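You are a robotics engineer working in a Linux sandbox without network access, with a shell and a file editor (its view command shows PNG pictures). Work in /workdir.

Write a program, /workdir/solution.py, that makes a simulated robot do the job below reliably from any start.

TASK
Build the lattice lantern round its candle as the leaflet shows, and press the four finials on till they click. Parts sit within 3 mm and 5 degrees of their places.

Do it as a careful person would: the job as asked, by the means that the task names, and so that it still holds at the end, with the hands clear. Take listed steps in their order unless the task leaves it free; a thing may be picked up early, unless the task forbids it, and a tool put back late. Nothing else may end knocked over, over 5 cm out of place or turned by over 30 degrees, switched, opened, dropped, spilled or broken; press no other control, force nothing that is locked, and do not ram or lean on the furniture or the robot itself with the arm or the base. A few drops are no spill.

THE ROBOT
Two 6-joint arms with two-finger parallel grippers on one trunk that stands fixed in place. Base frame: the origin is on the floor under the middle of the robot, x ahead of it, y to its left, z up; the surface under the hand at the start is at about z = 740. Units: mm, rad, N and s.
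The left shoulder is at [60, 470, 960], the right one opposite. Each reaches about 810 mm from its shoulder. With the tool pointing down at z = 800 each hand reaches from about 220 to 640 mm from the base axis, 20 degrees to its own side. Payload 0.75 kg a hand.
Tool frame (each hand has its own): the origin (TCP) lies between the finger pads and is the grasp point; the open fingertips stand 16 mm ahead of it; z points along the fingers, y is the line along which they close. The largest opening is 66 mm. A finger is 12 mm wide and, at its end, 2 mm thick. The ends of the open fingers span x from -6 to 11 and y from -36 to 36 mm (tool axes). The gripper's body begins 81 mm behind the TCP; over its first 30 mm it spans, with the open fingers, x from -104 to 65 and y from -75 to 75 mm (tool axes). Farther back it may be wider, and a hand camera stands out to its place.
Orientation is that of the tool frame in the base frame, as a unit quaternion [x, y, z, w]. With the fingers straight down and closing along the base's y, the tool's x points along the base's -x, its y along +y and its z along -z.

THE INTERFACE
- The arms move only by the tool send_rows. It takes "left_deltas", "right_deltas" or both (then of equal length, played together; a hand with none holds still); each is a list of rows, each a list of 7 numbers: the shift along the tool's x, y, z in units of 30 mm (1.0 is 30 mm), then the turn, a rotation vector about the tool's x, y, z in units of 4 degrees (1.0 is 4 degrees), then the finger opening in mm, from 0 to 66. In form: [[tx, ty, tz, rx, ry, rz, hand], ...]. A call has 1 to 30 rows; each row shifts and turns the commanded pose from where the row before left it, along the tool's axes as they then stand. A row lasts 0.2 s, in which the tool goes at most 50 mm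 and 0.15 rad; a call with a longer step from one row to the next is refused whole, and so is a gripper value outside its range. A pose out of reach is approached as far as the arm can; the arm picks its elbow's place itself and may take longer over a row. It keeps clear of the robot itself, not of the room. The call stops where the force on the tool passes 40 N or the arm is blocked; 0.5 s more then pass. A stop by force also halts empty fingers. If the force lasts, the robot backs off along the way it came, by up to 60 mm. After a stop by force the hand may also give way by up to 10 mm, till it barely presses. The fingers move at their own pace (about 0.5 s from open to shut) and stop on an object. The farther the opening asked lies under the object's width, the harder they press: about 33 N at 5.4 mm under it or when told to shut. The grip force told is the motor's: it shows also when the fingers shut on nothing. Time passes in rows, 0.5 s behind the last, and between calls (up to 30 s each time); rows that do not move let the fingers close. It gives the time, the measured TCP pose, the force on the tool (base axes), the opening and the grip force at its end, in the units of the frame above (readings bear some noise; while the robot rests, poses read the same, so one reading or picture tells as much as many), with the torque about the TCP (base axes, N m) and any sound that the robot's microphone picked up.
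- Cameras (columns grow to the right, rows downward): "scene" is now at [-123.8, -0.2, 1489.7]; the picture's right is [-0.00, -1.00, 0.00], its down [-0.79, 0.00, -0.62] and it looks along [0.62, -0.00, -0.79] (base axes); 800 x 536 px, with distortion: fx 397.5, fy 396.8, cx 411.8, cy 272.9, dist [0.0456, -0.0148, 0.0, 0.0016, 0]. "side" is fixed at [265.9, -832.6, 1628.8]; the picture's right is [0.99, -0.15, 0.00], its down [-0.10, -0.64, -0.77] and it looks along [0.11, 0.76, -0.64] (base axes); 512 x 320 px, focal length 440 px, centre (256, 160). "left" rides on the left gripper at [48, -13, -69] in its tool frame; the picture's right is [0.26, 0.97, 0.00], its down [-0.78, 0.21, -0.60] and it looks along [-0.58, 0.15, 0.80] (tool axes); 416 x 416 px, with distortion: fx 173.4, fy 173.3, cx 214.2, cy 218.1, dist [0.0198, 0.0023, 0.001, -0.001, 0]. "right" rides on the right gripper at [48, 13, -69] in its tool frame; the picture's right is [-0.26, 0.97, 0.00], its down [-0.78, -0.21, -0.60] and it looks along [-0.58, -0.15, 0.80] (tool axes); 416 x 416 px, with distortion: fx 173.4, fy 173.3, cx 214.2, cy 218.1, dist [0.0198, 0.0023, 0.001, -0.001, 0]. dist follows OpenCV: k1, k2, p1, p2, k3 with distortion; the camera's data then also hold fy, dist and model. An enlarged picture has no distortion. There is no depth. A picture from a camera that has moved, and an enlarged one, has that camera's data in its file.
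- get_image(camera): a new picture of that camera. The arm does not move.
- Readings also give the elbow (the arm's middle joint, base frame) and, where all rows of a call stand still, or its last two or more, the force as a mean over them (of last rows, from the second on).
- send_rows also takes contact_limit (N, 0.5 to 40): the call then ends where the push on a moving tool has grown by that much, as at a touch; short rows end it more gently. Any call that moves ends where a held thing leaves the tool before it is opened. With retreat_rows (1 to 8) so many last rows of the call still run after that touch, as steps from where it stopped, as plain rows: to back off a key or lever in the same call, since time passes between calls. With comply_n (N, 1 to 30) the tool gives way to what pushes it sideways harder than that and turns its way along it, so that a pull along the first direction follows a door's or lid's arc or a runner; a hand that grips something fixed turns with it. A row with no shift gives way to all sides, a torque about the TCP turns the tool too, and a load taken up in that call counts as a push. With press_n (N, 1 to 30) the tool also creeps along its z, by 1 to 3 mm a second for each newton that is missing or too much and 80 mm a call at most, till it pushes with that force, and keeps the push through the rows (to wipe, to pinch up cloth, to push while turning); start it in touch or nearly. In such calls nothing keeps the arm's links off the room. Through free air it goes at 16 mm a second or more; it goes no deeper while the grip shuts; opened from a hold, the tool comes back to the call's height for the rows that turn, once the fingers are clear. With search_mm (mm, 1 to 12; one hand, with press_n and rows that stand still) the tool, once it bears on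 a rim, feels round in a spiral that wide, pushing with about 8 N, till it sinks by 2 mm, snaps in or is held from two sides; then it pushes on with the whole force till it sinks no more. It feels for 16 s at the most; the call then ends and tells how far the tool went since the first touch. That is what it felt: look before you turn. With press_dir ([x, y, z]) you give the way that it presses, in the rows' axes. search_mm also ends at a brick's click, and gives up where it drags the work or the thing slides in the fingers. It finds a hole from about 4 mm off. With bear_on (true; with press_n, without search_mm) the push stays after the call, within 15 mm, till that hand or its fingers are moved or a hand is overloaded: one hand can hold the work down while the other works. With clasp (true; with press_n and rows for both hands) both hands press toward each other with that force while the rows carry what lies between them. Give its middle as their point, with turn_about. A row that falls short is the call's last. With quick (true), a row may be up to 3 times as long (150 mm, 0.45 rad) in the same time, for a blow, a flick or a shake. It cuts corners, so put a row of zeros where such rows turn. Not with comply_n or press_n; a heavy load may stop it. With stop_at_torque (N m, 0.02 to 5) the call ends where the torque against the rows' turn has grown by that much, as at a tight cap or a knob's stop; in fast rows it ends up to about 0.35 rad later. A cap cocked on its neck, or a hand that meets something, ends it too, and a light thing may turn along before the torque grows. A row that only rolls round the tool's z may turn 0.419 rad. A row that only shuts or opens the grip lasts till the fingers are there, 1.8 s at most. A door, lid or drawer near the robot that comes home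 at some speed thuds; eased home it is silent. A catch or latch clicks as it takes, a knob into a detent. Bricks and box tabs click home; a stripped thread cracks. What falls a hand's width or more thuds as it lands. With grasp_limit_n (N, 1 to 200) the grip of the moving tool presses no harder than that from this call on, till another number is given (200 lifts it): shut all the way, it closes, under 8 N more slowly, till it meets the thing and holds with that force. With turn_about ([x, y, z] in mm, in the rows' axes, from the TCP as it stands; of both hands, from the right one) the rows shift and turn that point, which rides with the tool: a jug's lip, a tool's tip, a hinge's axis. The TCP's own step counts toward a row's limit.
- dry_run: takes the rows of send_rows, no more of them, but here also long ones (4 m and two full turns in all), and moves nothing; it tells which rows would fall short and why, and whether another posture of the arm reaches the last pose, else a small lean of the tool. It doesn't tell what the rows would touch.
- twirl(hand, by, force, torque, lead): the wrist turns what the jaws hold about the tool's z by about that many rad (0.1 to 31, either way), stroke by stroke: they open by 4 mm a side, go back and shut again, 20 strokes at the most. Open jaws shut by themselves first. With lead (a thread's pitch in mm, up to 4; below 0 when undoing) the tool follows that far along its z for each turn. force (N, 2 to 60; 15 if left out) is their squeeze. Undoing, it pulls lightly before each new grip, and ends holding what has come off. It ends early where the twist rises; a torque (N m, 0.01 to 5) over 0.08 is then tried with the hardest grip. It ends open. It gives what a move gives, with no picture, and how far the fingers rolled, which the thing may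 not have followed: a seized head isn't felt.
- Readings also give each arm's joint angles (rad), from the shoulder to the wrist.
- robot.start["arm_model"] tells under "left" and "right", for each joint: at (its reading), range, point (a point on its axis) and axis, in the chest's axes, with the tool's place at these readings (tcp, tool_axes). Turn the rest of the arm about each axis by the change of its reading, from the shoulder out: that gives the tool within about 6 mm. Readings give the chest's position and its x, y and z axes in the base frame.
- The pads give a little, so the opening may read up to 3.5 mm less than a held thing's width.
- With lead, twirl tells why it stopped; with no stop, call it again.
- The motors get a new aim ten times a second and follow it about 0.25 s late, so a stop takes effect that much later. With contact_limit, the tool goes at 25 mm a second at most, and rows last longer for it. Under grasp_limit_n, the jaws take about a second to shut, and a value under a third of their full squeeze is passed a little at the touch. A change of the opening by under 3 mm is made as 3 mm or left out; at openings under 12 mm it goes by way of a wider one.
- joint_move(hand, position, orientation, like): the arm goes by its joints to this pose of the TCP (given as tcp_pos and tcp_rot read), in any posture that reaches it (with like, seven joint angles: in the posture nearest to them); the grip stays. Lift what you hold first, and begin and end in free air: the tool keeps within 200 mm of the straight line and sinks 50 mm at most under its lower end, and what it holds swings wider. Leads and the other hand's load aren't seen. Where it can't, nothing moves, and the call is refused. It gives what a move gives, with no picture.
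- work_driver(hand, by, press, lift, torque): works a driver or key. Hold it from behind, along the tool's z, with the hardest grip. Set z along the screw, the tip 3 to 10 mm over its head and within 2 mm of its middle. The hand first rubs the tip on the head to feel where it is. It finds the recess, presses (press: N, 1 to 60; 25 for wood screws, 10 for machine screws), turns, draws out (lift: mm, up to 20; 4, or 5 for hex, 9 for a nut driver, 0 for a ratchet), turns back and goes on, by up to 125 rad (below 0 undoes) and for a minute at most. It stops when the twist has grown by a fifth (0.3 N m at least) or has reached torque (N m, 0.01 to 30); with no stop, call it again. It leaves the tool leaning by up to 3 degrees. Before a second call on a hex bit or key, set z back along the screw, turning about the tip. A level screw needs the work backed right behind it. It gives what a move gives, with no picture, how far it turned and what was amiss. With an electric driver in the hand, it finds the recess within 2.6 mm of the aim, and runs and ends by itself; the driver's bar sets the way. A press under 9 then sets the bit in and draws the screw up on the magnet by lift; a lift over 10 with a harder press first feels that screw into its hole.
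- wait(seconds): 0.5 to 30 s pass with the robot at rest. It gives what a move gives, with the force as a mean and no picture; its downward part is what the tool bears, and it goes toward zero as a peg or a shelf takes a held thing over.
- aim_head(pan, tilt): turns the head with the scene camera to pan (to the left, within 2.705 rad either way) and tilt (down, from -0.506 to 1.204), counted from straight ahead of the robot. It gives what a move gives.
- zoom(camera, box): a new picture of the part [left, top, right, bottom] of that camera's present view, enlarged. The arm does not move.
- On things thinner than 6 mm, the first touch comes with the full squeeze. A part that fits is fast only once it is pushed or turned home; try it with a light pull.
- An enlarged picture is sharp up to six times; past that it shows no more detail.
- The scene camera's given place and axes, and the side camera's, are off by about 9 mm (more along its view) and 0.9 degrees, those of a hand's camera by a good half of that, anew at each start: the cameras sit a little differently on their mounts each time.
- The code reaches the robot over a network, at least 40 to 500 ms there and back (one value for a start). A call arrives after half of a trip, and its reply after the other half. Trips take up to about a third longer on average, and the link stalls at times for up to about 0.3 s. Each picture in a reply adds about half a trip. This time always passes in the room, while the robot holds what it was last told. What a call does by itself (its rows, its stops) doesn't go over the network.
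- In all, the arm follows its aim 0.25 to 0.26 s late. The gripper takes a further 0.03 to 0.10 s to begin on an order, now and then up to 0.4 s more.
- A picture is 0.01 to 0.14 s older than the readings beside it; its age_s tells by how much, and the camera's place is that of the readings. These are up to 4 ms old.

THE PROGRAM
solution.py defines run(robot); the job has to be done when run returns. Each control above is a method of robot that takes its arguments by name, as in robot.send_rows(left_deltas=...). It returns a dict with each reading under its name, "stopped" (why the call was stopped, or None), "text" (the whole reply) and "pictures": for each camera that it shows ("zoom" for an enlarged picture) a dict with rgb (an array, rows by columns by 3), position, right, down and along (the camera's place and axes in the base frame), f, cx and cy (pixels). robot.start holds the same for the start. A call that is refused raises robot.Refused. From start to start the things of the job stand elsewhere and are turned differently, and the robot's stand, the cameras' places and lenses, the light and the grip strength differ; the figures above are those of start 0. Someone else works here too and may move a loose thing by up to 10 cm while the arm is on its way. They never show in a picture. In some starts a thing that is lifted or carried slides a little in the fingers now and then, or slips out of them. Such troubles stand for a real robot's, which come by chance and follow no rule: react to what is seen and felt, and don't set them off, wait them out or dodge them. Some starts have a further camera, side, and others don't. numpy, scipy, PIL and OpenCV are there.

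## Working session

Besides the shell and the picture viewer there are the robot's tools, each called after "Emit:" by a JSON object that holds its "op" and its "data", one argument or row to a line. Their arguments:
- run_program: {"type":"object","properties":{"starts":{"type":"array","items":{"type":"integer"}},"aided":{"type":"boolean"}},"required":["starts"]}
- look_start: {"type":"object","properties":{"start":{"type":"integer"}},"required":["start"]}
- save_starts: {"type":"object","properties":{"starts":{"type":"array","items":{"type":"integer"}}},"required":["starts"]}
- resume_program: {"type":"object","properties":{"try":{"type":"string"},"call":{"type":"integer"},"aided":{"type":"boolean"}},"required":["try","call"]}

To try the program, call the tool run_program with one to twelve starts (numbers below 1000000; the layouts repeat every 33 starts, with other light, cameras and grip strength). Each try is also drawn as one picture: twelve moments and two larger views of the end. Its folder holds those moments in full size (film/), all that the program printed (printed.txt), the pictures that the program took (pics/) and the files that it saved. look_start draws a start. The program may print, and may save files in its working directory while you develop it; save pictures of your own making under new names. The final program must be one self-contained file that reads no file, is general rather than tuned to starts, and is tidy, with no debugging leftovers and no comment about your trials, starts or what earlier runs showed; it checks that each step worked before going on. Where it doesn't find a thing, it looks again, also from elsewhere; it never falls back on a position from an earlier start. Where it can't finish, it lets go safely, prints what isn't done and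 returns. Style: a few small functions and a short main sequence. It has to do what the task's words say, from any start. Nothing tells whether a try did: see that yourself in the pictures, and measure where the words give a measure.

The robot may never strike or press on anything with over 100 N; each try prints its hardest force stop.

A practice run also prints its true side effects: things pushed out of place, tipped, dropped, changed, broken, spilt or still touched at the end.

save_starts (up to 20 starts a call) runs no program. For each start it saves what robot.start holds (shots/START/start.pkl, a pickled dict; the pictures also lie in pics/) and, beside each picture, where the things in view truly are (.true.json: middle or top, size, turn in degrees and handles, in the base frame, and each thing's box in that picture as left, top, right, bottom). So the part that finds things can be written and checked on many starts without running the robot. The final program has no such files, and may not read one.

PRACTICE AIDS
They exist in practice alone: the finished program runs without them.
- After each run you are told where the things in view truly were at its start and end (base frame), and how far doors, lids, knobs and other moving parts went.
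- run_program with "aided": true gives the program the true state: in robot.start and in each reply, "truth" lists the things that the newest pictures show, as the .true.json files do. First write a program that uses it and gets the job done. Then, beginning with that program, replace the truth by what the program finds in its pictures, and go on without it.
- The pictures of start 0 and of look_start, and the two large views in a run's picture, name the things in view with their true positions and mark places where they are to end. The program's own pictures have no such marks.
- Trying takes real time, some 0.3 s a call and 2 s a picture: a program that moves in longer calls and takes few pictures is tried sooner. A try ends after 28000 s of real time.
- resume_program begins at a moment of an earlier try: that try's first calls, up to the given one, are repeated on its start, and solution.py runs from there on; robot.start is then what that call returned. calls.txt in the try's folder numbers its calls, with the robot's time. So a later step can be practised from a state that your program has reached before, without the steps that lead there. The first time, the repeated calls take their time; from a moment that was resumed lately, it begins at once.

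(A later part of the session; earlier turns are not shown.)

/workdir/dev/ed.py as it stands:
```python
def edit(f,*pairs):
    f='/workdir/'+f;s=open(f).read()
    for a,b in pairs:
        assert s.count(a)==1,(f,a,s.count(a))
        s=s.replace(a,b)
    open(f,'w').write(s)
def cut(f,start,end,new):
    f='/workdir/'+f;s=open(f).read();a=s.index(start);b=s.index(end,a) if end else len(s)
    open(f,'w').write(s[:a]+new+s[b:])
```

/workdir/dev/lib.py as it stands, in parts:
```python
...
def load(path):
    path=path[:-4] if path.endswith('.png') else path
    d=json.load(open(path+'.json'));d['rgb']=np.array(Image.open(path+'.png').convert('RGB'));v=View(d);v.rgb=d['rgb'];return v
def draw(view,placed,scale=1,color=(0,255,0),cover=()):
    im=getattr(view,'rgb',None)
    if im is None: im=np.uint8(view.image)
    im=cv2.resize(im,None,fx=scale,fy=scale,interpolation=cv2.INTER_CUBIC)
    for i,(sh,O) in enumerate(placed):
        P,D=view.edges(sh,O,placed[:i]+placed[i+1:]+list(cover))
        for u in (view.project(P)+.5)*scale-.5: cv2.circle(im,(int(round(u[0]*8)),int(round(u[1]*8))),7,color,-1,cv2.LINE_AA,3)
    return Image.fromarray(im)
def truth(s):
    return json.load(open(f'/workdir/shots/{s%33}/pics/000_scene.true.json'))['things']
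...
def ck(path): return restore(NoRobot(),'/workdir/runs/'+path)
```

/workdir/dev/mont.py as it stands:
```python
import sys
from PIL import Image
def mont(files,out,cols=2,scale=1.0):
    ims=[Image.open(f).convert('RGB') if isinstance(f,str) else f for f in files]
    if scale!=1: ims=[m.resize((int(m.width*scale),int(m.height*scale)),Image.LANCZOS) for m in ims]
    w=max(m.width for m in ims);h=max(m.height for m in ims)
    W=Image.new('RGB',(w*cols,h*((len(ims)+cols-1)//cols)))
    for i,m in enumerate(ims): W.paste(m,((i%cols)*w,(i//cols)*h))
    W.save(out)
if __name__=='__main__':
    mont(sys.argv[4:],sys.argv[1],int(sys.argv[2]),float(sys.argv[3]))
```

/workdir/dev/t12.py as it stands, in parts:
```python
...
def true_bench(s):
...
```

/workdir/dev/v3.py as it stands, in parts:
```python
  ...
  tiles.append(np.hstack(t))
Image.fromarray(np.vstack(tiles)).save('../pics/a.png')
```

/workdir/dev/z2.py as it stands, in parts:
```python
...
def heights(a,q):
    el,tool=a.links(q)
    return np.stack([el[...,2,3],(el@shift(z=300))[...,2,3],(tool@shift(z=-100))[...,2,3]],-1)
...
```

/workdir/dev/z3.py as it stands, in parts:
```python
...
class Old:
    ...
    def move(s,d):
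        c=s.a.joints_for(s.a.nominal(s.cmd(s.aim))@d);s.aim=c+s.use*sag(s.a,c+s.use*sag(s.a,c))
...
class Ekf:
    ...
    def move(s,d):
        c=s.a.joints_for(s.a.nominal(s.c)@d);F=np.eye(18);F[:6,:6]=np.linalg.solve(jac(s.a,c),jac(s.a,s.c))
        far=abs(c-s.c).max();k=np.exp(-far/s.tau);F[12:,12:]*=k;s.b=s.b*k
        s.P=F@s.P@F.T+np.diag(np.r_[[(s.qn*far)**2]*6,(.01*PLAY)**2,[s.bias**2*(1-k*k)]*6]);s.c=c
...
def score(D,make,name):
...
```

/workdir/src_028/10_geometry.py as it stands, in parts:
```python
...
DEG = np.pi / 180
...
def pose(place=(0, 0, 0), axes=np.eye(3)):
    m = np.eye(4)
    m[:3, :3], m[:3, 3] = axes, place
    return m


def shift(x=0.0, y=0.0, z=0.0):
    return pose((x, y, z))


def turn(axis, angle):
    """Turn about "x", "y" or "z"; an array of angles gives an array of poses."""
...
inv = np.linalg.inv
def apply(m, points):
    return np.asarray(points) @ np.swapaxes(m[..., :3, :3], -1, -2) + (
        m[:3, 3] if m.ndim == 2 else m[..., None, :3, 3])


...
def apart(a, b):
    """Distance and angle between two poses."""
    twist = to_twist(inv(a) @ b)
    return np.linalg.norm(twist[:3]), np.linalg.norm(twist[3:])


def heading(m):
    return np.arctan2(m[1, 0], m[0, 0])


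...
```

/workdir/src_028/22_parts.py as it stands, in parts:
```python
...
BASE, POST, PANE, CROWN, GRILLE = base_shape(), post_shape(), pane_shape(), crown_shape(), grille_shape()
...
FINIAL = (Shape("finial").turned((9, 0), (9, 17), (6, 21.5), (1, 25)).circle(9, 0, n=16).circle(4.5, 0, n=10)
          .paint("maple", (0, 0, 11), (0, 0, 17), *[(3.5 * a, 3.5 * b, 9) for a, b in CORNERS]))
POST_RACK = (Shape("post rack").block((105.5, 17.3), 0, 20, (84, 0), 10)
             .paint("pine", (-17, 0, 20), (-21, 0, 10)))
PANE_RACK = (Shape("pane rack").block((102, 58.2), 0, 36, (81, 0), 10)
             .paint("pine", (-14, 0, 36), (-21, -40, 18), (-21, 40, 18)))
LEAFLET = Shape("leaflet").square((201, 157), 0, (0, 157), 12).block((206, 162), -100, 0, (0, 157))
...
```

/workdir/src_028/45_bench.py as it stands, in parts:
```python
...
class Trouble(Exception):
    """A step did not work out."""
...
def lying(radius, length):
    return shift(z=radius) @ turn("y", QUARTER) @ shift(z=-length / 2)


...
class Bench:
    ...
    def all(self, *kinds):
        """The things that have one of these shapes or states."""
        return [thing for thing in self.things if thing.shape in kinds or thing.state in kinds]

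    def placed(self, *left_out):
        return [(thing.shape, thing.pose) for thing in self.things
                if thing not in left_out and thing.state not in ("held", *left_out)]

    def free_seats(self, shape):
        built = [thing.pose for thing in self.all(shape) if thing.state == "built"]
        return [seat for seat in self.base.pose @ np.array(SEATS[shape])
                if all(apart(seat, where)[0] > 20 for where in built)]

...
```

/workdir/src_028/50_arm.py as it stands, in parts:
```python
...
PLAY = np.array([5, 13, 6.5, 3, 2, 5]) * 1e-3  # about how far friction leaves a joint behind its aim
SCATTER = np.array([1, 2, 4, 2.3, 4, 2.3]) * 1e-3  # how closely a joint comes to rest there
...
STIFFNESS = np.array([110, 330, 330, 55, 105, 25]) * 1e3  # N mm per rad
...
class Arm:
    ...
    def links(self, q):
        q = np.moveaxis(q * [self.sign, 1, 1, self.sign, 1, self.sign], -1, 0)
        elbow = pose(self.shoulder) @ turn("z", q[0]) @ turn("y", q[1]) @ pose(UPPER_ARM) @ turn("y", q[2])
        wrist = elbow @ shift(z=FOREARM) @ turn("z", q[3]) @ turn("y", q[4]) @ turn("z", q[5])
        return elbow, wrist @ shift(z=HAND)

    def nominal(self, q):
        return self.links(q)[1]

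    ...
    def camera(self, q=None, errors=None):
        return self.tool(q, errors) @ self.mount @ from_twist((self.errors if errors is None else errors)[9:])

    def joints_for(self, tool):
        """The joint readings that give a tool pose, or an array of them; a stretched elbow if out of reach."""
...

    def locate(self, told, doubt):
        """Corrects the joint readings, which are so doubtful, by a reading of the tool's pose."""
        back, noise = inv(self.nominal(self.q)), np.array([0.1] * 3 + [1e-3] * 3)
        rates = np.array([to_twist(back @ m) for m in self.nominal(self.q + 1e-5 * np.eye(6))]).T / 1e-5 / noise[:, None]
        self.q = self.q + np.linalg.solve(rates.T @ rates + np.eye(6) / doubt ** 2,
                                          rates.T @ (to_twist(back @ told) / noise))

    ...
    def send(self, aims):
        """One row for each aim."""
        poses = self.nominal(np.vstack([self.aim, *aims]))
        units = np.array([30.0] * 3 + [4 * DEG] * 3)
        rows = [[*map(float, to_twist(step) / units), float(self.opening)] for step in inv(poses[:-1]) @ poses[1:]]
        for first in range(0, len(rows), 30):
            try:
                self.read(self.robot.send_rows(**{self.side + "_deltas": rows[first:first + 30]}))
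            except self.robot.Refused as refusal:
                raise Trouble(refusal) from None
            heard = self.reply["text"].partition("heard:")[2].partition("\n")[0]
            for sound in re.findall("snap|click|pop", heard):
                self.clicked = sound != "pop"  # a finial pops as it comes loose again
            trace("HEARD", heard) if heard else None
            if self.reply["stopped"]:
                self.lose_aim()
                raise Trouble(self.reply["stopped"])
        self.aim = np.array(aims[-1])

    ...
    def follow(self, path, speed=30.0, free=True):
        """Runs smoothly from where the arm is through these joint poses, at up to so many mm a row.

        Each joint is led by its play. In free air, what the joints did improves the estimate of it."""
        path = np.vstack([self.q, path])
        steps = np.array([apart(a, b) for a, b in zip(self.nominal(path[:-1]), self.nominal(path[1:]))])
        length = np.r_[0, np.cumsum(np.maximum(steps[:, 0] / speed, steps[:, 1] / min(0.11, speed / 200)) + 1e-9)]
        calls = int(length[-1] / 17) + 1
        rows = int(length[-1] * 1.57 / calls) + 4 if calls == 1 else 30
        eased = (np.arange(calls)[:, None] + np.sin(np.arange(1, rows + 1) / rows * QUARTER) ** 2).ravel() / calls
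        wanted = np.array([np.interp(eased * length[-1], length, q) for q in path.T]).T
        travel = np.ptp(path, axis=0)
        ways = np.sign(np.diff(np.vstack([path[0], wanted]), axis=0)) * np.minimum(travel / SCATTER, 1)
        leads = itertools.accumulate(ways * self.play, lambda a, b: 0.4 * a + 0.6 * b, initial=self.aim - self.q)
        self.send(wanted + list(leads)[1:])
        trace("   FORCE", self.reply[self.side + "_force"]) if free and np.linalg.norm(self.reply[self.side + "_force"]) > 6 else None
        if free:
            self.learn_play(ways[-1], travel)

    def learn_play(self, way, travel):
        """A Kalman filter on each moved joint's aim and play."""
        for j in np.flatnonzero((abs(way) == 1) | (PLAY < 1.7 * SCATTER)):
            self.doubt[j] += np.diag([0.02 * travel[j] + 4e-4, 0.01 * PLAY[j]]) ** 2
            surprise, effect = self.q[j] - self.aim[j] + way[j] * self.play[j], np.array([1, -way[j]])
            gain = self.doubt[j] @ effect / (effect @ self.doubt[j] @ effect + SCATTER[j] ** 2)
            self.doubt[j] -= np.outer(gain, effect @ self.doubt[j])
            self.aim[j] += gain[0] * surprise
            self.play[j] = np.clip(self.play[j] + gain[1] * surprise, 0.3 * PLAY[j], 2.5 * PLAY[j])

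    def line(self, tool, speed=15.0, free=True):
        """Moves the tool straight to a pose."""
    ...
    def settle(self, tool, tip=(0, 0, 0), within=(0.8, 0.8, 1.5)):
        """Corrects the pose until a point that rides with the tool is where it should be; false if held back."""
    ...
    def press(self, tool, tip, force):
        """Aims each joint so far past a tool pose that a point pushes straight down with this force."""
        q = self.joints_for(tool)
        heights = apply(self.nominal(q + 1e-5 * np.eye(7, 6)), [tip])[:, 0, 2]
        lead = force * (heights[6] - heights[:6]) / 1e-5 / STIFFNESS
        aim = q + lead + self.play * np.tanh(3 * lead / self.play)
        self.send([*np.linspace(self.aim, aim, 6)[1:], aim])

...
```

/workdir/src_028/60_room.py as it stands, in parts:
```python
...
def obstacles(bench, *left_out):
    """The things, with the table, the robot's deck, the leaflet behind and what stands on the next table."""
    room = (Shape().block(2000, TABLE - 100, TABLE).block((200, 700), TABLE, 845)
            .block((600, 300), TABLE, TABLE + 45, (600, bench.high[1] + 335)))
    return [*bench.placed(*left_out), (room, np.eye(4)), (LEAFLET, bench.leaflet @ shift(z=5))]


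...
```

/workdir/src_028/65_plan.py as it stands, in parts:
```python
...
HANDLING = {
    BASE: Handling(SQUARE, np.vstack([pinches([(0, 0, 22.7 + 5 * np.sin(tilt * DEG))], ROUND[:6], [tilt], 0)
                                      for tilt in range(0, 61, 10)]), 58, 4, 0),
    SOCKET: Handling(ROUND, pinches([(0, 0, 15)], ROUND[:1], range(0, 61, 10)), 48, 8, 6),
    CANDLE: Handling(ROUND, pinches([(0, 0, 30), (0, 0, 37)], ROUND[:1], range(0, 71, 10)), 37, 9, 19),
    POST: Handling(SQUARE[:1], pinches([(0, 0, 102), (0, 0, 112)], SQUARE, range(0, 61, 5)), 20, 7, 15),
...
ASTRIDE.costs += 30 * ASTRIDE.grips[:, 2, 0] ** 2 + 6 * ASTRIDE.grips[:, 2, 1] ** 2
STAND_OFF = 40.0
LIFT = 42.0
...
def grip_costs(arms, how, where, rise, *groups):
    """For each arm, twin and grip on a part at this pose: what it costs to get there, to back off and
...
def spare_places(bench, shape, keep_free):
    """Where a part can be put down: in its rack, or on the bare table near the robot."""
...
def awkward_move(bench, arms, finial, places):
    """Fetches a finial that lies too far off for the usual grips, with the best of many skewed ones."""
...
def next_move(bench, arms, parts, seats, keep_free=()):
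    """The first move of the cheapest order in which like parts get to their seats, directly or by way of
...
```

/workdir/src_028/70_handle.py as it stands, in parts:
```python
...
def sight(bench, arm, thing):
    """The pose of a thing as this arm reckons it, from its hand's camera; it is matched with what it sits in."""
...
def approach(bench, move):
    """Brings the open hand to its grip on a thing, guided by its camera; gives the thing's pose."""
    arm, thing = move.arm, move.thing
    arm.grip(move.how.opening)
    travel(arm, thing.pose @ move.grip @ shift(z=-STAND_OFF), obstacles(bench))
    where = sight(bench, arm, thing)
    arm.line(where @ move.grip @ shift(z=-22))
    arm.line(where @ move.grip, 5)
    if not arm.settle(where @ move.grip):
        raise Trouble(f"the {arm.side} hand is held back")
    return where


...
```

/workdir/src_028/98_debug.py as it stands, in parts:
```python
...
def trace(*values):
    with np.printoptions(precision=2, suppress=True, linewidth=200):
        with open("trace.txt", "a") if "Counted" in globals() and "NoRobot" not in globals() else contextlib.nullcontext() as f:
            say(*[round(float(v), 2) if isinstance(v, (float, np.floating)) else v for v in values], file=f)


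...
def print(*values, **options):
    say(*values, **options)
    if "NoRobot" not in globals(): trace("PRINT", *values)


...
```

```bash
cd /workdir/dev; python - <<'E'
from ed import *
edit('src/50_arm.py',
('''        poses = self.nominal(np.vstack([self.aim, *aims]))
''','''        path = np.vstack([self.aim, *aims])
        poses = self.nominal(path - self.droop(path))
'''),
('''    def locate(self, told, doubt):''','''    def droop(self, q, point=(0, 0, -137), force=8.0, at_elbow=10.0):
        """How far the joints give under downward forces on hand and elbow, by default the arm's own weight."""
        elbow, tool = self.links(q[..., None, :] + 1e-5 * np.eye(7, 6))
        energy = force * apply(tool, [point])[..., 0, 2] + at_elbow * elbow[..., 2, 3]
        return (energy[..., 6:] - energy[..., :6]) / 1e-5 / STIFFNESS

    def locate(self, told, doubt):'''),
('''        heights = apply(self.nominal(q + 1e-5 * np.eye(7, 6)), [tip])[:, 0, 2]
        lead = force * (heights[6] - heights[:6]) / 1e-5 / STIFFNESS
''','''        lead = self.droop(q, tip, force, 0)
'''),
('''        if free:
            self.learn_play(ways[-1], travel)
''','''        if free and np.linalg.norm(self.reply[self.side + "_force"]) < 12:
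            self.learn_play(ways[-1], travel)
'''),
('''        """A Kalman filter on each moved joint's aim and play."""
        for j in np.flatnonzero((abs(way) == 1) | (PLAY < 1.7 * SCATTER)):
            self.doubt[j] += np.diag([0.02 * travel[j] + 4e-4, 0.01 * PLAY[j]]) ** 2
''','''        """A Kalman filter on each joint's aim and play; a joint that did not move tells little."""
        for j, noise in enumerate(np.where(abs(way) == 1, SCATTER, np.maximum(SCATTER, PLAY))):
            self.doubt[j] += np.diag([0.02 * travel[j] + 0.005 * travel.max() + 4e-4, 0.01 * PLAY[j]]) ** 2
'''),
('''effect + SCATTER[j] ** 2)''','''effect + noise ** 2)'''),
('''2.5 * PLAY[j])
''','''2.5 * PLAY[j])
        self.aim = np.clip(self.aim, self.q - 2 * self.play - 3 * SCATTER, self.q + 2 * self.play + 3 * SCATTER)
'''))
E
cat >> z3.py <<'E'
    class New(Old):
        def learn(s,e):
            way,travel=e['way'],e['travel']
            for j,noise in enumerate(np.where(abs(way)>.9,SCATTER,np.maximum(SCATTER,PLAY*s.allj))):
                s.doubt[j]+=np.diag([s.k*travel[j]+s.cross*travel.max()+4e-4,.01*PLAY[j]])**2
                su,ef=e['q'][j]-s.aim[j]+way[j]*s.play[j],np.array([1,-way[j]])
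                g=s.doubt[j]@ef/(ef@s.doubt[j]@ef+noise**2)
                s.doubt[j]-=np.outer(g,ef@s.doubt[j]);s.aim[j]+=g[0]*su;s.play[j]=np.clip(s.play[j]+g[1]*su,.3*PLAY[j],2.5*PLAY[j])
            s.aim=np.clip(s.aim,e['q']-2*s.play-3*SCATTER,e['q']+2*s.play+3*SCATTER)
    for New.k in (.02,.005,0):
      for cross in (.002,.005,.01):
        for allj in (1,): score(D,lambda a:New(a,1,cross,allj),f'new {New.k} {cross} {allj}')
E
python z3.py | tail -10
```

```text
ekf 0.003 1.5                | n144 xy med 0.76 p90 1.6 max 2.6 z 1.0 2.5 4.0 | n97 xy med 0.93 p90 2.0 max 2.7 z 0.7 2.2 13.1 | n183 xy med 1.14 p90 2.5 max 6.1 z 0.9 2.8 10.8
new 0.02 0.002 1             | n144 xy med 0.82 p90 1.9 max 3.2 z 0.7 2.6 4.1 | n97 xy med 1.11 p90 2.1 max 3.3 z 0.8 2.2 14.9 | n183 xy med 1.53 p90 3.2 max 4.8 z 1.2 3.2 10.1
new 0.02 0.005 1             | n144 xy med 0.84 p90 1.8 max 3.0 z 0.7 2.5 4.1 | n97 xy med 1.10 p90 2.1 max 3.3 z 0.7 2.2 14.9 | n183 xy med 1.51 p90 3.3 max 4.8 z 1.2 3.3 10.0
new 0.02 0.01 1              | n144 xy med 0.85 p90 1.7 max 2.7 z 0.7 2.5 4.1 | n97 xy med 1.08 p90 2.1 max 3.2 z 0.8 2.3 14.9 | n183 xy med 1.52 p90 3.4 max 4.9 z 1.3 3.3 10.0
new 0.005 0.002 1            | n144 xy med 0.80 p90 1.9 max 3.2 z 0.7 2.8 4.1 | n97 xy med 1.04 p90 2.1 max 3.3 z 0.7 2.2 14.9 | n183 xy med 1.43 p90 3.0 max 4.5 z 1.2 3.1 10.0
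new 0.005 0.005 1            | n144 xy med 0.85 p90 1.9 max 3.1 z 0.7 2.6 4.1 | n97 xy med 1.03 p90 2.1 max 3.2 z 0.7 2.1 14.9 | n183 xy med 1.45 p90 3.2 max 4.7 z 1.2 3.1 9.9
new 0.005 0.01 1             | n144 xy med 0.85 p90 1.8 max 3.0 z 0.7 2.5 4.1 | n97 xy med 1.07 p90 2.1 max 3.2 z 0.8 2.2 14.9 | n183 xy med 1.51 p90 3.3 max 4.8 z 1.2 3.3 9.9
new 0 0.002 1                | n144 xy med 0.78 p90 1.9 max 2.7 z 0.8 2.9 4.0 | n97 xy med 1.04 p90 2.0 max 3.1 z 0.6 2.5 14.3 | n183 xy med 1.40 p90 2.8 max 4.7 z 1.2 2.8 9.8
new 0 0.005 1                | n144 xy med 0.81 p90 1.9 max 3.0 z 0.7 2.7 4.1 | n97 xy med 1.08 p90 2.1 max 3.2 z 0.7 2.1 14.8 | n183 xy med 1.43 p90 3.1 max 4.7 z 1.2 3.1 9.8
new 0 0.01 1                 | n144 xy med 0.85 p90 1.8 max 3.0 z 0.7 2.6 4.1 | n97 xy med 1.06 p90 2.1 max 3.2 z 0.7 2.2 14.9 | n183 xy med 1.51 p90 3.3 max 4.7 z 1.2 3.2 9.9
```

```bash
cd /workdir/dev; python - <<'E'
from ed import *
edit('src/50_arm.py',
('''0.02 * travel[j] + 0.005 * travel.max() + 4e-4''','''0.003 * travel + 4e-4'''),
('''self.learn_play(ways[-1], travel)''','''self.learn_play(ways[-1], travel.max())'''))
edit('src/70_handle.py',
('''    arm.line(where @ move.grip @ shift(z=-22))
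    arm.line(where @ move.grip, 5)
    if not arm.settle(where @ move.grip):
        raise Trouble(f"the {arm.side} hand is held back")
    return where
''','''    for back in (STAND_OFF, 22, 0):
        tool = where @ move.grip @ shift(z=-back)
        arm.line(tool, 6)
        trace("   near", back, (arm.tool() - tool)[:3, 3])
        if apart(arm.tool(), tool)[0] > 8 or back == 0 and not arm.settle(tool):
            raise Trouble(f"the {arm.side} hand is held back")
    return where
'''),
('''    where = sight(bench, arm, thing)
    for back''','''    trace("   arrived", (arm.tool() - thing.pose @ move.grip @ shift(z=-STAND_OFF))[:3, 3])
    where = sight(bench, arm, thing)
    for back'''))
edit('src/65_plan.py',('STAND_OFF = 40.0','STAND_OFF = 44.0'))
E
cat > y4.py <<'E'
from lib import *
for c in sys.argv[1:]:
    b,arms=ck(c)
    for t in b.things:
        if t.state!='built': print(t.shape.name,t.state,t.pose[:3,3],t.pose[:3,2],heading(t.pose)/DEG)
    print('leaflet',b.leaflet[:3,3],heading(b.leaflet)/DEG,'base',b.base.pose[:3,3],b.low,b.high)
    parts=[t for t in b.all(FINIAL) if t.state!='built']
    print(len(spare_places(b,FINIAL,())), [p[:2,3] for p in spare_places(b,FINIAL,())[::9]])
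    try: m=next_move(b,arms,parts,b.free_seats(FINIAL))
    except Trouble as t: print(t)
    for p in parts:
        c=grip_costs(arms,HANDLING[FINIAL],p.pose,LIFT,obstacles(b,p))
        print(c[0].min((1,2)),c.sum(0).min((1,2)), [a.errors[6:9] for a in arms])
E
python y4.py 028_start142/ck1100.pkl 028_start151/ck1046.pkl 028_start157/ck1094.pkl
```

```text
post rack fixed [448.72  91.28 743.39] [0.   0.01 1.  ] 0.2814771804315653
pane rack fixed [ 460.86 -232.61  738.04] [-0.01  0.01  1.  ] 0.19105855292704385
grille loose [368.57 218.93 739.45] [0.   0.01 1.  ] 80.87564280379306
finial loose [ 675.59 -141.84  748.62] [ 0.78 -0.63 -0.  ] 144.12082376366158
leaflet [716.99 -54.31 739.66] -86.61587744288843 base [400.48 -94.97 737.63] [ 301. -438.] [760.86 324.  ]
45 [array([ 460., -360.]), array([ 370., -240.]), array([ 535., -375.]), array([ 385., -330.]), array([355., 120.])]
plan finial 51 0 0 inf left 20.0
awkward inf
no hand can move the finial
[ inf 1.61] [inf inf] [array([ -2.32, -10.43,   7.7 ]), array([19.2 , -3.82, -4.33])]
post rack fixed [438.05 102.59 741.38] [0. 0. 1.] 1.0758239202501119
pane rack fixed [ 449.39 -221.86  739.34] [-0.  0.  1.] 1.049884951090554
grille loose [390.69 222.98 739.68] [-0.  0.  1.] 16.430974527339455
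finial loose [ 639.55 -214.12  748.61] [ 0.48  0.88 -0.  ] -121.55909097854573
leaflet [694.09 -37.88 739.64] -87.09563733431486 base [381.39 -80.66 740.05] [ 286. -432.] [749.39 336.  ]
45 [array([ 460., -345.]), array([ 355., -225.]), array([355., 105.]), array([ 535., -375.]), array([ 385., -330.])]
plan finial 51 0 0 inf left 20.0
awkward inf
no hand can move the finial
[ inf 1.29] [inf inf] [array([-13.73,  -0.54,   6.82]), array([ 6.16,  2.39, -1.69])]
post rack fixed [386.42 128.94 740.75] [0. 0. 1.] -1.1015126197503395
pane rack fixed [ 384.8  -196.07  739.45] [-0.  0.  1.] -1.107209660229211
grille loose [320.14 266.06 739.9 ] [-0. -0.  1.] 87.63165969401982
finial loose [ 615.92 -301.74  748.91] [-0.96  0.27  0.  ] 162.58568934530396
finial loose [ 409.38 -319.24  749.17] [ 0.72 -0.69  0.  ] -133.6347587202107
leaflet [639.99 -24.17 739.52] -86.88973903006764 base [332.1  -29.8  739.71] [ 229. -405.] [686.42 366.  ]
45 [array([295., 120.]), array([ 505., -345.]), array([ 295., -195.]), array([415., 255.]), array([ 340., -315.])]
plan finial 10.63 0 0 9.0 right 80.0
awkward 2.98
[ inf 0.41] [ inf 5.28] [array([-1.96, -9.95,  5.79]), array([ -3.53, -10.18,  -0.02])]
[inf 0.1] [ inf 0.61] [array([-1.96, -9.95,  5.79]), array([ -3.53, -10.18,  -0.02])]
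```

```bash
cd /workdir; ls shots | tr '\n' ' '; cat > dev/y5.py <<'E'
from lib import *
for s in range(33):
    T=truth(s)
    name=lambda t:t['name']
    fs=[t for t in T if t['name'].startswith('finial')]
    pr=[t for t in T if 'pane' in t['name']][0]['middle']
    po=[t for t in T if 'post' in t['name']][0]['middle']
    print(s,'pane0',pr[:2],'post0',po[:2],[(t['middle'][:2],t.get('turn_deg',t.get('turn'))) for t in fs])
print(T[-1])
E
cd dev; python y5.py; grep -n "PRINT\|awkward\|plan finial\|search finial.* 0\.[4-9][0-9]* 0\.[6-9]" ../runs/028_start142/trace.txt ../runs/028_start151/trace.txt | cut -c1-220
```

```text
0 1 10 11 12 13 14 15 16 17 18 19 2 20 21 22 23 24 25 26 27 28 29 3 30 31 32 4 5 6 7 8 9 ../runs/028_start142/trace.txt:12:search finial [416.11  -4.21 748.85] 0.73 0.95
../runs/028_start142/trace.txt:13:search finial [ 393.03 -228.73  749.  ] 0.72 0.94
../runs/028_start142/trace.txt:14:search finial [ 675.59 -141.84  748.62] 0.7 0.74
../runs/028_start142/trace.txt:15:search finial [474.11 -83.1  749.02] 0.71 0.95
../runs/028_start142/trace.txt:62:plan finial 4.7 0 23 1.91 right 70.0
../runs/028_start142/trace.txt:92:plan finial 4.99 0 8 2.2 right 90.0
../runs/028_start142/trace.txt:102:PRINT Handling the finial: stopped in row 4 (right hand): the held thing left the tool; the commanded pose is now the measured one.
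../runs/028_start142/trace.txt:109:plan finial 5.07 0 9 2.22 right 90.0
../runs/028_start142/trace.txt:201:PRINT Handling the candle: the candle is not where it was.
../runs/028_start142/trace.txt:1392:plan finial 60.12 0 0 1.85 right 50.0
../runs/028_start142/trace.txt:1443:PRINT Handling the finial: the finial is not where it was.
../runs/028_start142/trace.txt:1472:plan finial 58.27 0 16 1.75 right 95.0
../runs/028_start142/trace.txt:1498:plan finial 54.6 2 0 1.88 right 70.0
../runs/028_start142/trace.txt:1564:plan finial 52.73 0 0 1.73 right 50.0
../runs/028_start142/trace.txt:1631:plan finial 51 0 0 inf left 20.0
../runs/028_start142/trace.txt:1632:awkward inf
../runs/028_start142/trace.txt:1633:PRINT Stopped: no hand can move the finial. Not done: finial, grille.
../runs/028_start151/trace.txt:12:search finial [ 705.   -331.05  748.69] 0.65 0.97
../runs/028_start151/trace.txt:13:search finial [409.56   5.53 749.05] 0.67 0.87
../runs/028_start151/trace.txt:94:plan finial 5.66 0 14 2.87 right 100.0
../runs/028_start151/trace.txt:136:PRINT Handling the base: the fingers did not close on the base.
../runs/028_start151/trace.txt:158:PRINT Handling the base: stopped in row 13 (right hand): the arm was blocked (hand on something outside); the commanded pose is now the measured one.
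../runs/028_start151/trace.txt:774:search finial [ 545.38 -299.57  749.09] 0.74 0.96
../runs/028_start151/trace.txt:1050:plan finial 15.91 0 25 4.99 right 125.0
../runs/028_start151/trace.txt:1080:plan finial 8.99 0 3 1.71 right 50.0
../runs/028_start151/trace.txt:1155:plan finial 7.29 0 2 1.74 right 60.0
../runs/028_start151/trace.txt:1227:plan finial 5.55 0 0 5.55 right 80.0
../runs/028_start151/trace.txt:1300:search finial [ 639.55 -214.12  748.61] 0.47 0.62
../runs/028_start151/trace.txt:1302:plan finial 51 0 0 inf left 20.0
../runs/028_start151/trace.txt:1303:awkward inf
../runs/028_start151/trace.txt:1304:PRINT Stopped: no hand can move the finial. Not done: finial, grille.Traceback (most recent call last):
  File "/workdir/dev/y5.py", line 6, in <module>
    pr=[t for t in T if 'pane' in t['name']][0]['middle']
       ~~~~~~~~~~~~~~~~~~~~~~~~~~~~~~~~~~~~~~~~^^^^^^^^^^
KeyError: 'middle'
```

```bash
cd /workdir/dev; python -c "
from lib import *
print(truth(0)[-1])"; ls ../shots/0/pics; cat t12.py
```

```text
{'name': 'finial', 'centre': [433.0, 20.0, 749.0], 'size': [18.0, 18.0, 25.0], 'yaw': 81.0, 'tilt': 90, 'foot_top_z': [740.0, 758.0], 'box': [393, 276, 405, 286]}
000_left.json
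000_left.png
000_left.true.json
000_right.json
000_right.png
000_right.true.json
000_scene.json
000_scene.png
000_scene.true.json
000_side.json
000_side.png
000_side.true.json
from lib import *
import lib
class R: start=pickle.load(open('../shots/12/start.pkl','rb'))
arms=[Arm(R,'left'),Arm(R,'right')]
def all_truth(s):
    things={}
    for cam in ('scene','side','left','right'):
        f=f'/workdir/shots/{s}/pics/000_{cam}.true.json'
        if os.path.exists(f):
            for t in json.load(open(f))['things']: things[(t['name'],tuple(t['centre']))]=t
    return list(things.values())
def true_bench(s):
    T=all_truth(s);b=Bench.__new__(Bench);b.things=[];b.wide=View(R.start['pictures']['scene'])
    x0,y0=sorted([t['centre'] for t in T if t['name']=='grooved post'])[0][:2]
    for part,at in((POST,shift(x0,y0,740)),(PANE,shift(x0+3,y0-325,740))):
        b.things+=[Thing(RACKS[part][0],at,'fixed')]+[Thing(part,at@m,'racked') for m in RACKS[part][1]]
    for t in T:
        sh={'lantern base':BASE,'brass candle socket':SOCKET,'battery candle':CANDLE,'crown frame':CROWN,'lattice grille':GRILLE,'finial':FINIAL}.get(t['name'])
        if sh is None: continue
        m=shift(*t['centre'][:2],740)@turn('z',t['yaw']*DEG)
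        if sh is CROWN: m=m@shift(z=8)
        if sh is FINIAL: m=m@lying(9,25)
        b.things.append(Thing(sh,m,'built' if sh is BASE else 'loose'))
    b.base=b.all(BASE)[0];b.low=np.array([x0-145,y0-560]);b.high=np.array([x0+300,y0+260])
    b.room=np.full(GRID.shape[:2],999.)
    b.leaflet=pickle.load(open('leaflets.pkl','rb'))[s]
    return b
def tilt(m): return round(np.arccos(-m[2,2])/DEG)
if __name__=='__main__':
  lib.trace=lambda *a:None
  for s in map(int,sys.argv[1:]):
    b=true_bench(s);t0=time.time();out=[]
    try:
        mv=choose_site(b,arms,list(rate_sites(b,arms)));path=slide_path(b.base.pose,mv.goal)
        out.append(f'site {mv.goal[0,3]-b.low[0]:.0f},{mv.goal[1,3]-b.all(POST_RACK)[0].pose[1,3]:.0f},{(heading(mv.goal)/DEG+35)%90-35:.0f} {mv.arm.side[0]}{tilt(mv.grip)} c{mv.cost:.1f}')
        for th in in_the_way(b,path):
            o='clear '
            d=next_move(b,arms,[th],[mv.goal@SEATS[th.shape][0]],[(BASE,p) for p in path]+[(Shape().block(110,0,22),path[-1])]);th.pose=d.goal;out.append('x'+th.shape.name[:3])
        b.base.pose=mv.goal
        for sh in SEATS:
            o=sh.name[:3]+':'
            for k in range(12):
                if not [t for t in b.all(sh) if t.state!='built']: break
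                m=next_move(b,arms,[t for t in b.all(sh) if t.state!='built'],b.free_seats(sh));seat=any(apart(m.goal,x)[0]<1 for x in b.free_seats(sh))
                m.thing.pose=m.goal
                if seat: m.thing.state='built'
                o+=f" {'' if seat else '*'}{m.arm.side[0]}{tilt(m.grip)}{'e' if abs(m.grip[2,1])>.9 else 's' if abs(m.grip[2,1])>.1 else 'f' if m.grip[2,0]>.1 else ''}"+(f'@{apply(m.grip,(0,0,11))[2]:.0f}' if sh in (POST,PANE) else '')+(f'({m.cost:.0f})' if m.cost>2.5 else '')
            if sh is FINIAL: o+=' press '+' '.join(f'{m.arm.side[0]}{np.arcsin(m.grip[2,1])/DEG:.0f}/{np.arcsin(m.grip[2,0])/DEG:.0f}({m.cost:.1f})' for m in [pressing_move(b,arms,t) for t in b.all(FINIAL)])
            if sh in(POST,PANE,FINIAL) or '(' in o or '*' in o: out.append(o)
    except Trouble as e:
        out.append('FAIL '+o)
        for th in [t for t in b.all(sh) if t.state!='built']:
            ob=obstacles(b,th);c=grip_costs(arms,HANDLING[sh],th.pose,LIFT,*[[x] for x in ob])
            out.append(f'\n  at {th.pose[:2,3]} ik {c[0].min():.1f} all {c.sum(0).min():.1f} '+' '.join(f'{x[0].name or k}:{(c[0]+ci).min():.1f}' for k,(x,ci) in enumerate(zip(ob,c[1:])) if (c[0]+ci).min()>c[0].min()+.2))
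            out.append('kinds '+str(np.flatnonzero(np.isfinite(c.sum(0).min((0,1))))))
        out.append('seats '+str([grip_costs(arms,HANDLING[sh],x,23,obstacles(b)).sum(0).min().round(1) for x in b.free_seats(sh)])+str([p[:2,3] for p in spare_places(b,sh,[])[::9]]))
    print(s,' | '.join(out),f'{time.time()-t0:.0f}s',flush=True)
```

```bash
cd /workdir/dev; cat > y5.py <<'E'
from t12 import *
lib.trace=lambda *a:None
im=np.full((900,1300,3),255,np.uint8)
P=lambda p:(int(650-p[1]*1.4),int(700-p[0]*1.6))
for s in range(33):
    b=true_bench(s);o=b.all(POST_RACK)[0].pose[:3,3]
    out=f'{s} rack {o[:2]} leaflet {b.leaflet[:2,3]-o[:2]} {heading(b.leaflet)/DEG+90:.0f}'
    fs=b.all(FINIAL)
    b.things=[t for t in b.things if t.shape in (POST_RACK,PANE_RACK,FINIAL,GRILLE)]
    for f in fs:
        c=grip_costs(arms,HANDLING[FINIAL],f.pose,LIFT,obstacles(b,f)).sum(0).min()
        m=apply(f.pose,(0,0,12.5))
        if c>3:
            a=awkward_move(b,arms,f,[shift(400,-360,740)@lying(9,25),shift(400,-360,740)@turn('z',1.5)@lying(9,25),shift(400,-360,740)@turn('z',3.1)@lying(9,25),shift(400,-360,740)@turn('z',4.7)@lying(9,25)]).cost
            out+=f' | {m[:2]-o[:2]} c {c:.1f} awk {a:.1f}'
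        col=(0,160,0) if c<=3 else (0,140,255) if min(a,c)<9 else (0,0,255)
        cv2.line(im,P(f.pose[:3,3]-o+[0,162,0]),P(apply(f.pose,(0,0,25))-o+[0,162,0]),col,5)
        cv2.putText(im,str(s),P(m-o+[5,152,0]),0,.4,(0,0,0))
    for sh,w in b.placed('loose')+[(LEAFLET,b.leaflet)]:
        cs=apply(w,sh.hulls[0]);cs=cs[cs[:,2]<790]-o+[0,162,0]
        cv2.polylines(im,[cv2.convexHull(np.int32([P(c) for c in cs]))],True,(150,150,150))
    print(out,len(fs),flush=True)
cv2.imwrite('../pics/a.png',im)
E
python y5.py
```

```text
0 rack [441. 245.] leaflet [ 245. -116.] -3 3
1 rack [391. 145.] leaflet [ 263. -224.] 3 3
2 rack [391. 145.] leaflet [ 287. -122.] -3 3
3 rack [441.  95.] leaflet [ 257. -149.] -3 3
4 rack [441.  95.] leaflet [ 275. -170.] -6 3
5 rack [391. 245.] leaflet [ 278. -239.] -6 3
6 rack [391. 145.] leaflet [ 260. -170.] 0 3
7 rack [391. 245.] leaflet [281. -95.] -3 | [ 226. -324.] c inf awk 4.2 3
8 rack [391. 195.] leaflet [ 275. -197.] -3 3
9 rack [441.  95.] leaflet [251. -74.] 3 | [ 227. -186.] c 5.1 awk 4.0 3
10 rack [441.  95.] leaflet [ 245. -155.] 3 3
11 rack [391. 145.] leaflet [ 308. -155.] 3 | [ 202. -390.] c inf awk 2.3 3
12 rack [391. 195.] leaflet [ 245. -224.] 6 3
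13 rack [391.  45.] leaflet [ 260. -155.] 0 | [ 226. -321.] c inf awk 1.6 3
14 rack [391.  45.] leaflet [263. -95.] 9 3
15 rack [441. 145.] leaflet [269. -68.] 0 3
16 rack [391.  45.] leaflet [296. -83.] 3 3
17 rack [391. 145.] leaflet [ 251. -119.] 0 | [  58. -400.] c inf awk inf 3
18 rack [391. 145.] leaflet [ 266. -221.] 0 3
19 rack [441.  95.] leaflet [ 254. -143.] 0 3
20 rack [391. 245.] leaflet [ 230. -197.] 0 | [ -37. -317.] c inf awk 2.4 3
21 rack [441.  95.] leaflet [ 260. -110.] -6 | [ 235. -423.] c 3.5 awk 2.1 | [ -34. -308.] c inf awk 3.9 3
22 rack [391. 145.] leaflet [ 266. -194.] 3 | [ 236. -306.] c inf awk 2.5 3
23 rack [391. 145.] leaflet [248. -35.] 0 3
24 rack [391. 245.] leaflet [ 266. -164.] -3 3
25 rack [391. 145.] leaflet [ 251. -170.] 6 3
26 rack [441.  95.] leaflet [ 236. -206.] 3 3
27 rack [391. 145.] leaflet [ 272. -107.] -3 | [ 253. -361.] c 3.5 awk 1.7 3
28 rack [391. 145.] leaflet [ 236. -191.] -3 3
29 rack [391.  95.] leaflet [ 284. -137.] -3 3
30 rack [391. 145.] leaflet [ 272. -152.] -3 | [ 239. -230.] c inf awk 4.1 3
31 rack [391.  45.] leaflet [ 257. -176.] -6 3
32 rack [391. 145.] leaflet [ 266. -149.] 0 | [ 227. -313.] c inf awk 2.5 | [ 292. -403.] c inf awk 4.1 3
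```

View /workdir/pics/a.png

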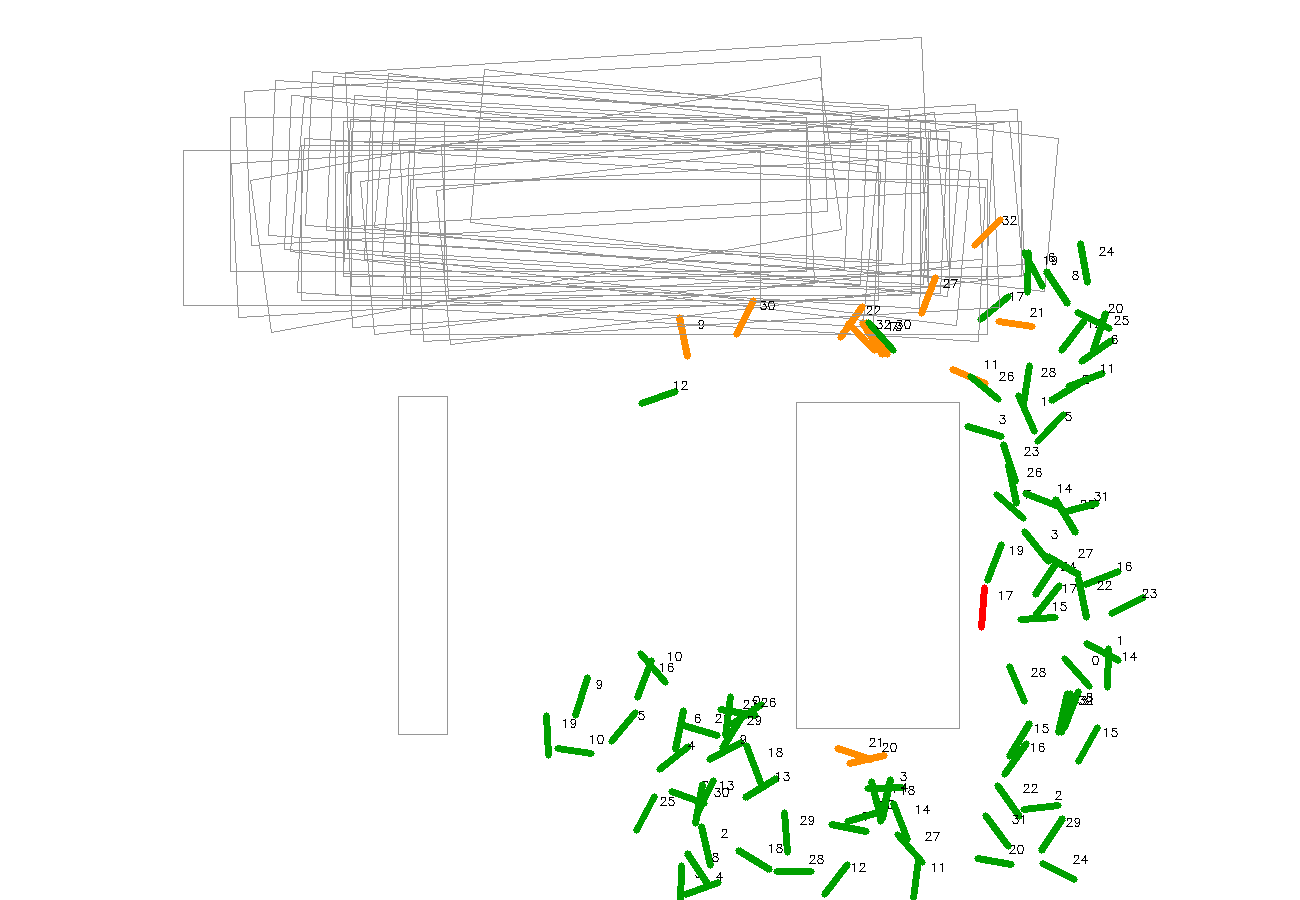

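```bash
cd /workdir; sed -n 1178,1220p runs/028_start157/trace.txt | cut -c1-170; sed -n 1290,1304p runs/028_start151/trace.txt | cut -c1-170; ls runs/028_start151/pics | sort -n | tail -12 | tr '\n' ' '
```

```text
pressing 13 [-1.21  1.35  1.9 ] [-0.1, 1.4, 9.0] 8.8 [-0.   -0.07]
pressing 18 [-1.57  1.45  1.52] [-1.5, 1.8, 12.1] 8.8 [-0.   -0.07]
HEARD  snap
refit True post 0.64 [-0.14  0.02  0.04 -0.01 -0.01  0.03]
      [s157]
refit True finial 0.45 [-0.12  0.07 -0.12  0.   -0.01  0.  ]
      [s158]
built pos:0.2/0.54 pos:0.3/0.79 pos:0.2/0.70 pos:0.4/0.63 pan:0.3/0.44 pan:0.5/0.39 pan:0.0/0.00 pan:0.1/0.50 bas:0.3/0.61 cro:0.8/0.75 can:0.0/0.00 fin:0.8/0.62 fin:0.8/
CHECKPOINT 863 ['pos', 'pos', 'pos', 'pos', 'pan', 'pan', 'pan', 'pan', 'bas', 'cro', 'can', 'fin', 'fin', 'soc']
plan finial 3.4 0 0 1.77 right 60.0
   creep [0.03 1.09 0.2  0.08 0.01 0.  ]
sight finial 0.12 [ 3.33 -0.09  0.14  0.    0.01 -4.43]
      [s159]
PRINT Handling the finial: the finial is not where it was.
refit True post 0.64 [-0.02 -0.    0.03 -0.   -0.   -0.01]
      [s160]
refit True finial 0.46 [-0.12  0.1  -0.12  0.   -0.01  0.  ]
      [s161]
refit True finial 0.57 [-0.03 -0.29  0.01 -0.   -0.    0.  ]
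      [s162]
built pos:0.2/0.53 pos:0.3/0.79 pos:0.2/0.71 pos:0.4/0.63 pan:0.3/0.45 pan:0.5/0.39 pan:0.0/0.00 pan:0.1/0.50 bas:0.3/0.61 cro:0.8/0.75 can:0.0/0.00 fin:0.8/0.62 fin:0.8/
CHECKPOINT 876 ['pos', 'pos', 'pos', 'pos', 'pan', 'pan', 'pan', 'pan', 'bas', 'cro', 'can', 'fin', 'fin', 'soc']
plan finial 4.2 0 0 2.58 right 80.0
   FORCE [-6.1, -2.4, 1.7]
   creep [ 0.09  0.22 -0.13  0.03 -0.02  0.01]
sight finial 0.32 [3.82 1.96 0.2  0.01 0.02 0.49]
      [s163]
PRINT Handling the finial: the finial is not where it was.
refit True post 0.64 [-0.02 -0.    0.04 -0.   -0.   -0.  ]
      [s164]
refit True finial 0.46 [-0.13  0.09 -0.13  0.   -0.01  0.  ]
      [s165]
refit True finial 0.58 [-0.02 -0.29  0.01 -0.01 -0.    0.  ]
      [s166]
built pos:0.2/0.51 pos:0.3/0.79 pos:0.2/0.71 pos:0.4/0.63 pan:0.3/0.46 pan:0.5/0.40 pan:0.0/0.00 pan:0.1/0.49 bas:0.3/0.61 cro:0.8/0.75 can:0.0/0.00 fin:0.8/0.61 fin:0.8/
CHECKPOINT 887 ['pos', 'pos', 'pos', 'pos', 'pan', 'pan', 'pan', 'pan', 'bas', 'cro', 'can', 'fin', 'fin', 'soc']
plan finial 4.72 0 0 3.09 right 70.0
   creep [0.34 0.81 0.36 0.05 0.04 0.02]
sight finial 0.15 [ 4.71 -1.13 -0.05  0.01  0.02 -2.46]
      [s167]
PRINT Handling the finial: the finial is not where it was.
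refit True post 0.64 [-0.01  0.01  0.03 -0.   -0.    0.  ]
      [s168]
HEARD  snap
refit True post 0.68 [ 0.01 -0.03 -0.01 -0.03 -0.01 -0.02]
      [s159]
refit True finial 0.42 [-0.03 -0.33  0.03  0.   -0.01  0.  ]
      [s160]
search finial [596.95 266.1  749.08] 0.17 0.09
built pos:0.1/0.00 pos:0.3/0.58 pos:0.4/0.73 pos:0.0/0.65 pan:0.6/0.63 pan:0.0/0.00 pan:0.3/0.52 pan:0.0/0.00 bas:0.4/0.88 cro:0.8/0.89 soc:0.0/0.00 can:0.0/0.00 fin:0.8/
CHECKPOINT 1040 ['pos', 'pos', 'pos', 'pos', 'pan', 'pan', 'pan', 'pan', 'bas', 'cro', 'soc', 'can', 'fin', 'fin', 'fin']
   creep [ 0.94 -0.07 -0.35  0.03 -0.01 -0.04]
   creep [-0.06 -0.14 -0.08  0.02  0.01 -0.01]
search finial [ 639.55 -214.12  748.61] 0.47 0.62
CHECKPOINT 1046 ['pos', 'pos', 'pos', 'pos', 'pan', 'pan', 'pan', 'pan', 'bas', 'cro', 'soc', 'can', 'fin', 'fin', 'fin']
plan finial 51 0 0 inf left 20.0
awkward inf
PRINT Stopped: no hand can move the finial. Not done: finial, grille.
1106_zoom.json 1106_zoom.png 1107_zoom.json 1107_zoom.png 1108_zoom.json 1108_zoom.png 1109_zoom.json 1109_zoom.png 1112_zoom.json 1112_zoom.png 1113_zoom.json 1113_zoom.png 
```

```bash
cd /workdir; python dev/mont.py pics/a.png 3 0.5 runs/028_start157/s159_sight.jpg runs/028_start157/s162_refit.jpg runs/028_start157/s163_sight.jpg runs/028_start157/s167_sight.jpg runs/028_start151/pics/1112_zoom.png runs/028_start151/pics/1113_zoom.png; ls runs/028_start157/s1[6-9]* | tr '\n' ' ' | sed 's/runs.028_start157.//g'
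```

```text
s160_refit.jpg s161_refit.jpg s162_refit.jpg s163_sight.jpg s164_refit.jpg s165_refit.jpg s166_refit.jpg s167_sight.jpg s168_refit.jpg s169_refit.jpg s170_refit.jpg s171_sight.jpg s172_refit.jpg s173_refit.jpg s174_refit.jpg s175_sight.jpg s176_refit.jpg s177_refit.jpg s178_refit.jpg s179_sight.jpg s180_refit.jpg s181_refit.jpg s182_refit.jpg s183_sight.jpg s184_refit.jpg s185_refit.jpg s186_refit.jpg s187_sight.jpg s188_refit.jpg s189_refit.jpg s190_refit.jpg s191_sight.jpg s192_refit.jpg s193_refit.jpg s194_refit.jpg s195_sight.jpg s196_refit.jpg s197_refit.jpg s198_refit.jpg s199_sight.jpg 
```

View /workdir/pics/a.png

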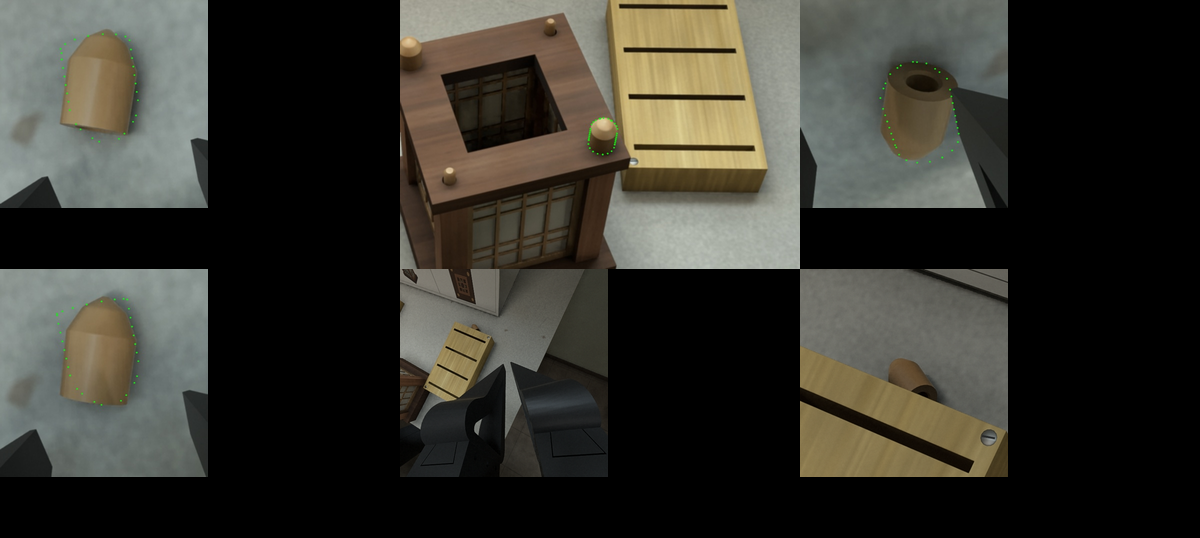

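```bash
cd /workdir/dev; cat > y6.py <<'E'
from lib import *
b,arms=ck('028_start151/ck1046.pkl');a=arms[1]
ims=[]
for n in (1112,1113):
    v=load(f'../runs/028_start151/pics/{n}_zoom')
    a.q=a.joints_for(v.pose@inv(a.mount))
    for _ in range(4): a.locate(v.pose@inv(a.mount),.5)
    v.pose=a.camera();print(v.pose[:3,3])
    f=[t for t in b.all(FINIAL) if t.state=='loose'][0];r=b.all(PANE_RACK)[0]
    ims.append(draw(v,[(FINIAL,f.pose),(PANE_RACK,r.pose)],2))
print(apply(inv(r.pose),apply(f.pose,[(0,0,0),(0,0,25)])))
im=Image.new('RGB',(1664,832));im.paste(ims[0],(0,0));im.paste(ims[1],(832,0));im.save('../pics/a.png')
E
python y6.py
```

```text
[ 552.58 -390.54  995.09]
[ 552.67 -390.43  995.19]
[[190.29   4.23   8.94]
 [202.58  26.     8.95]]
```

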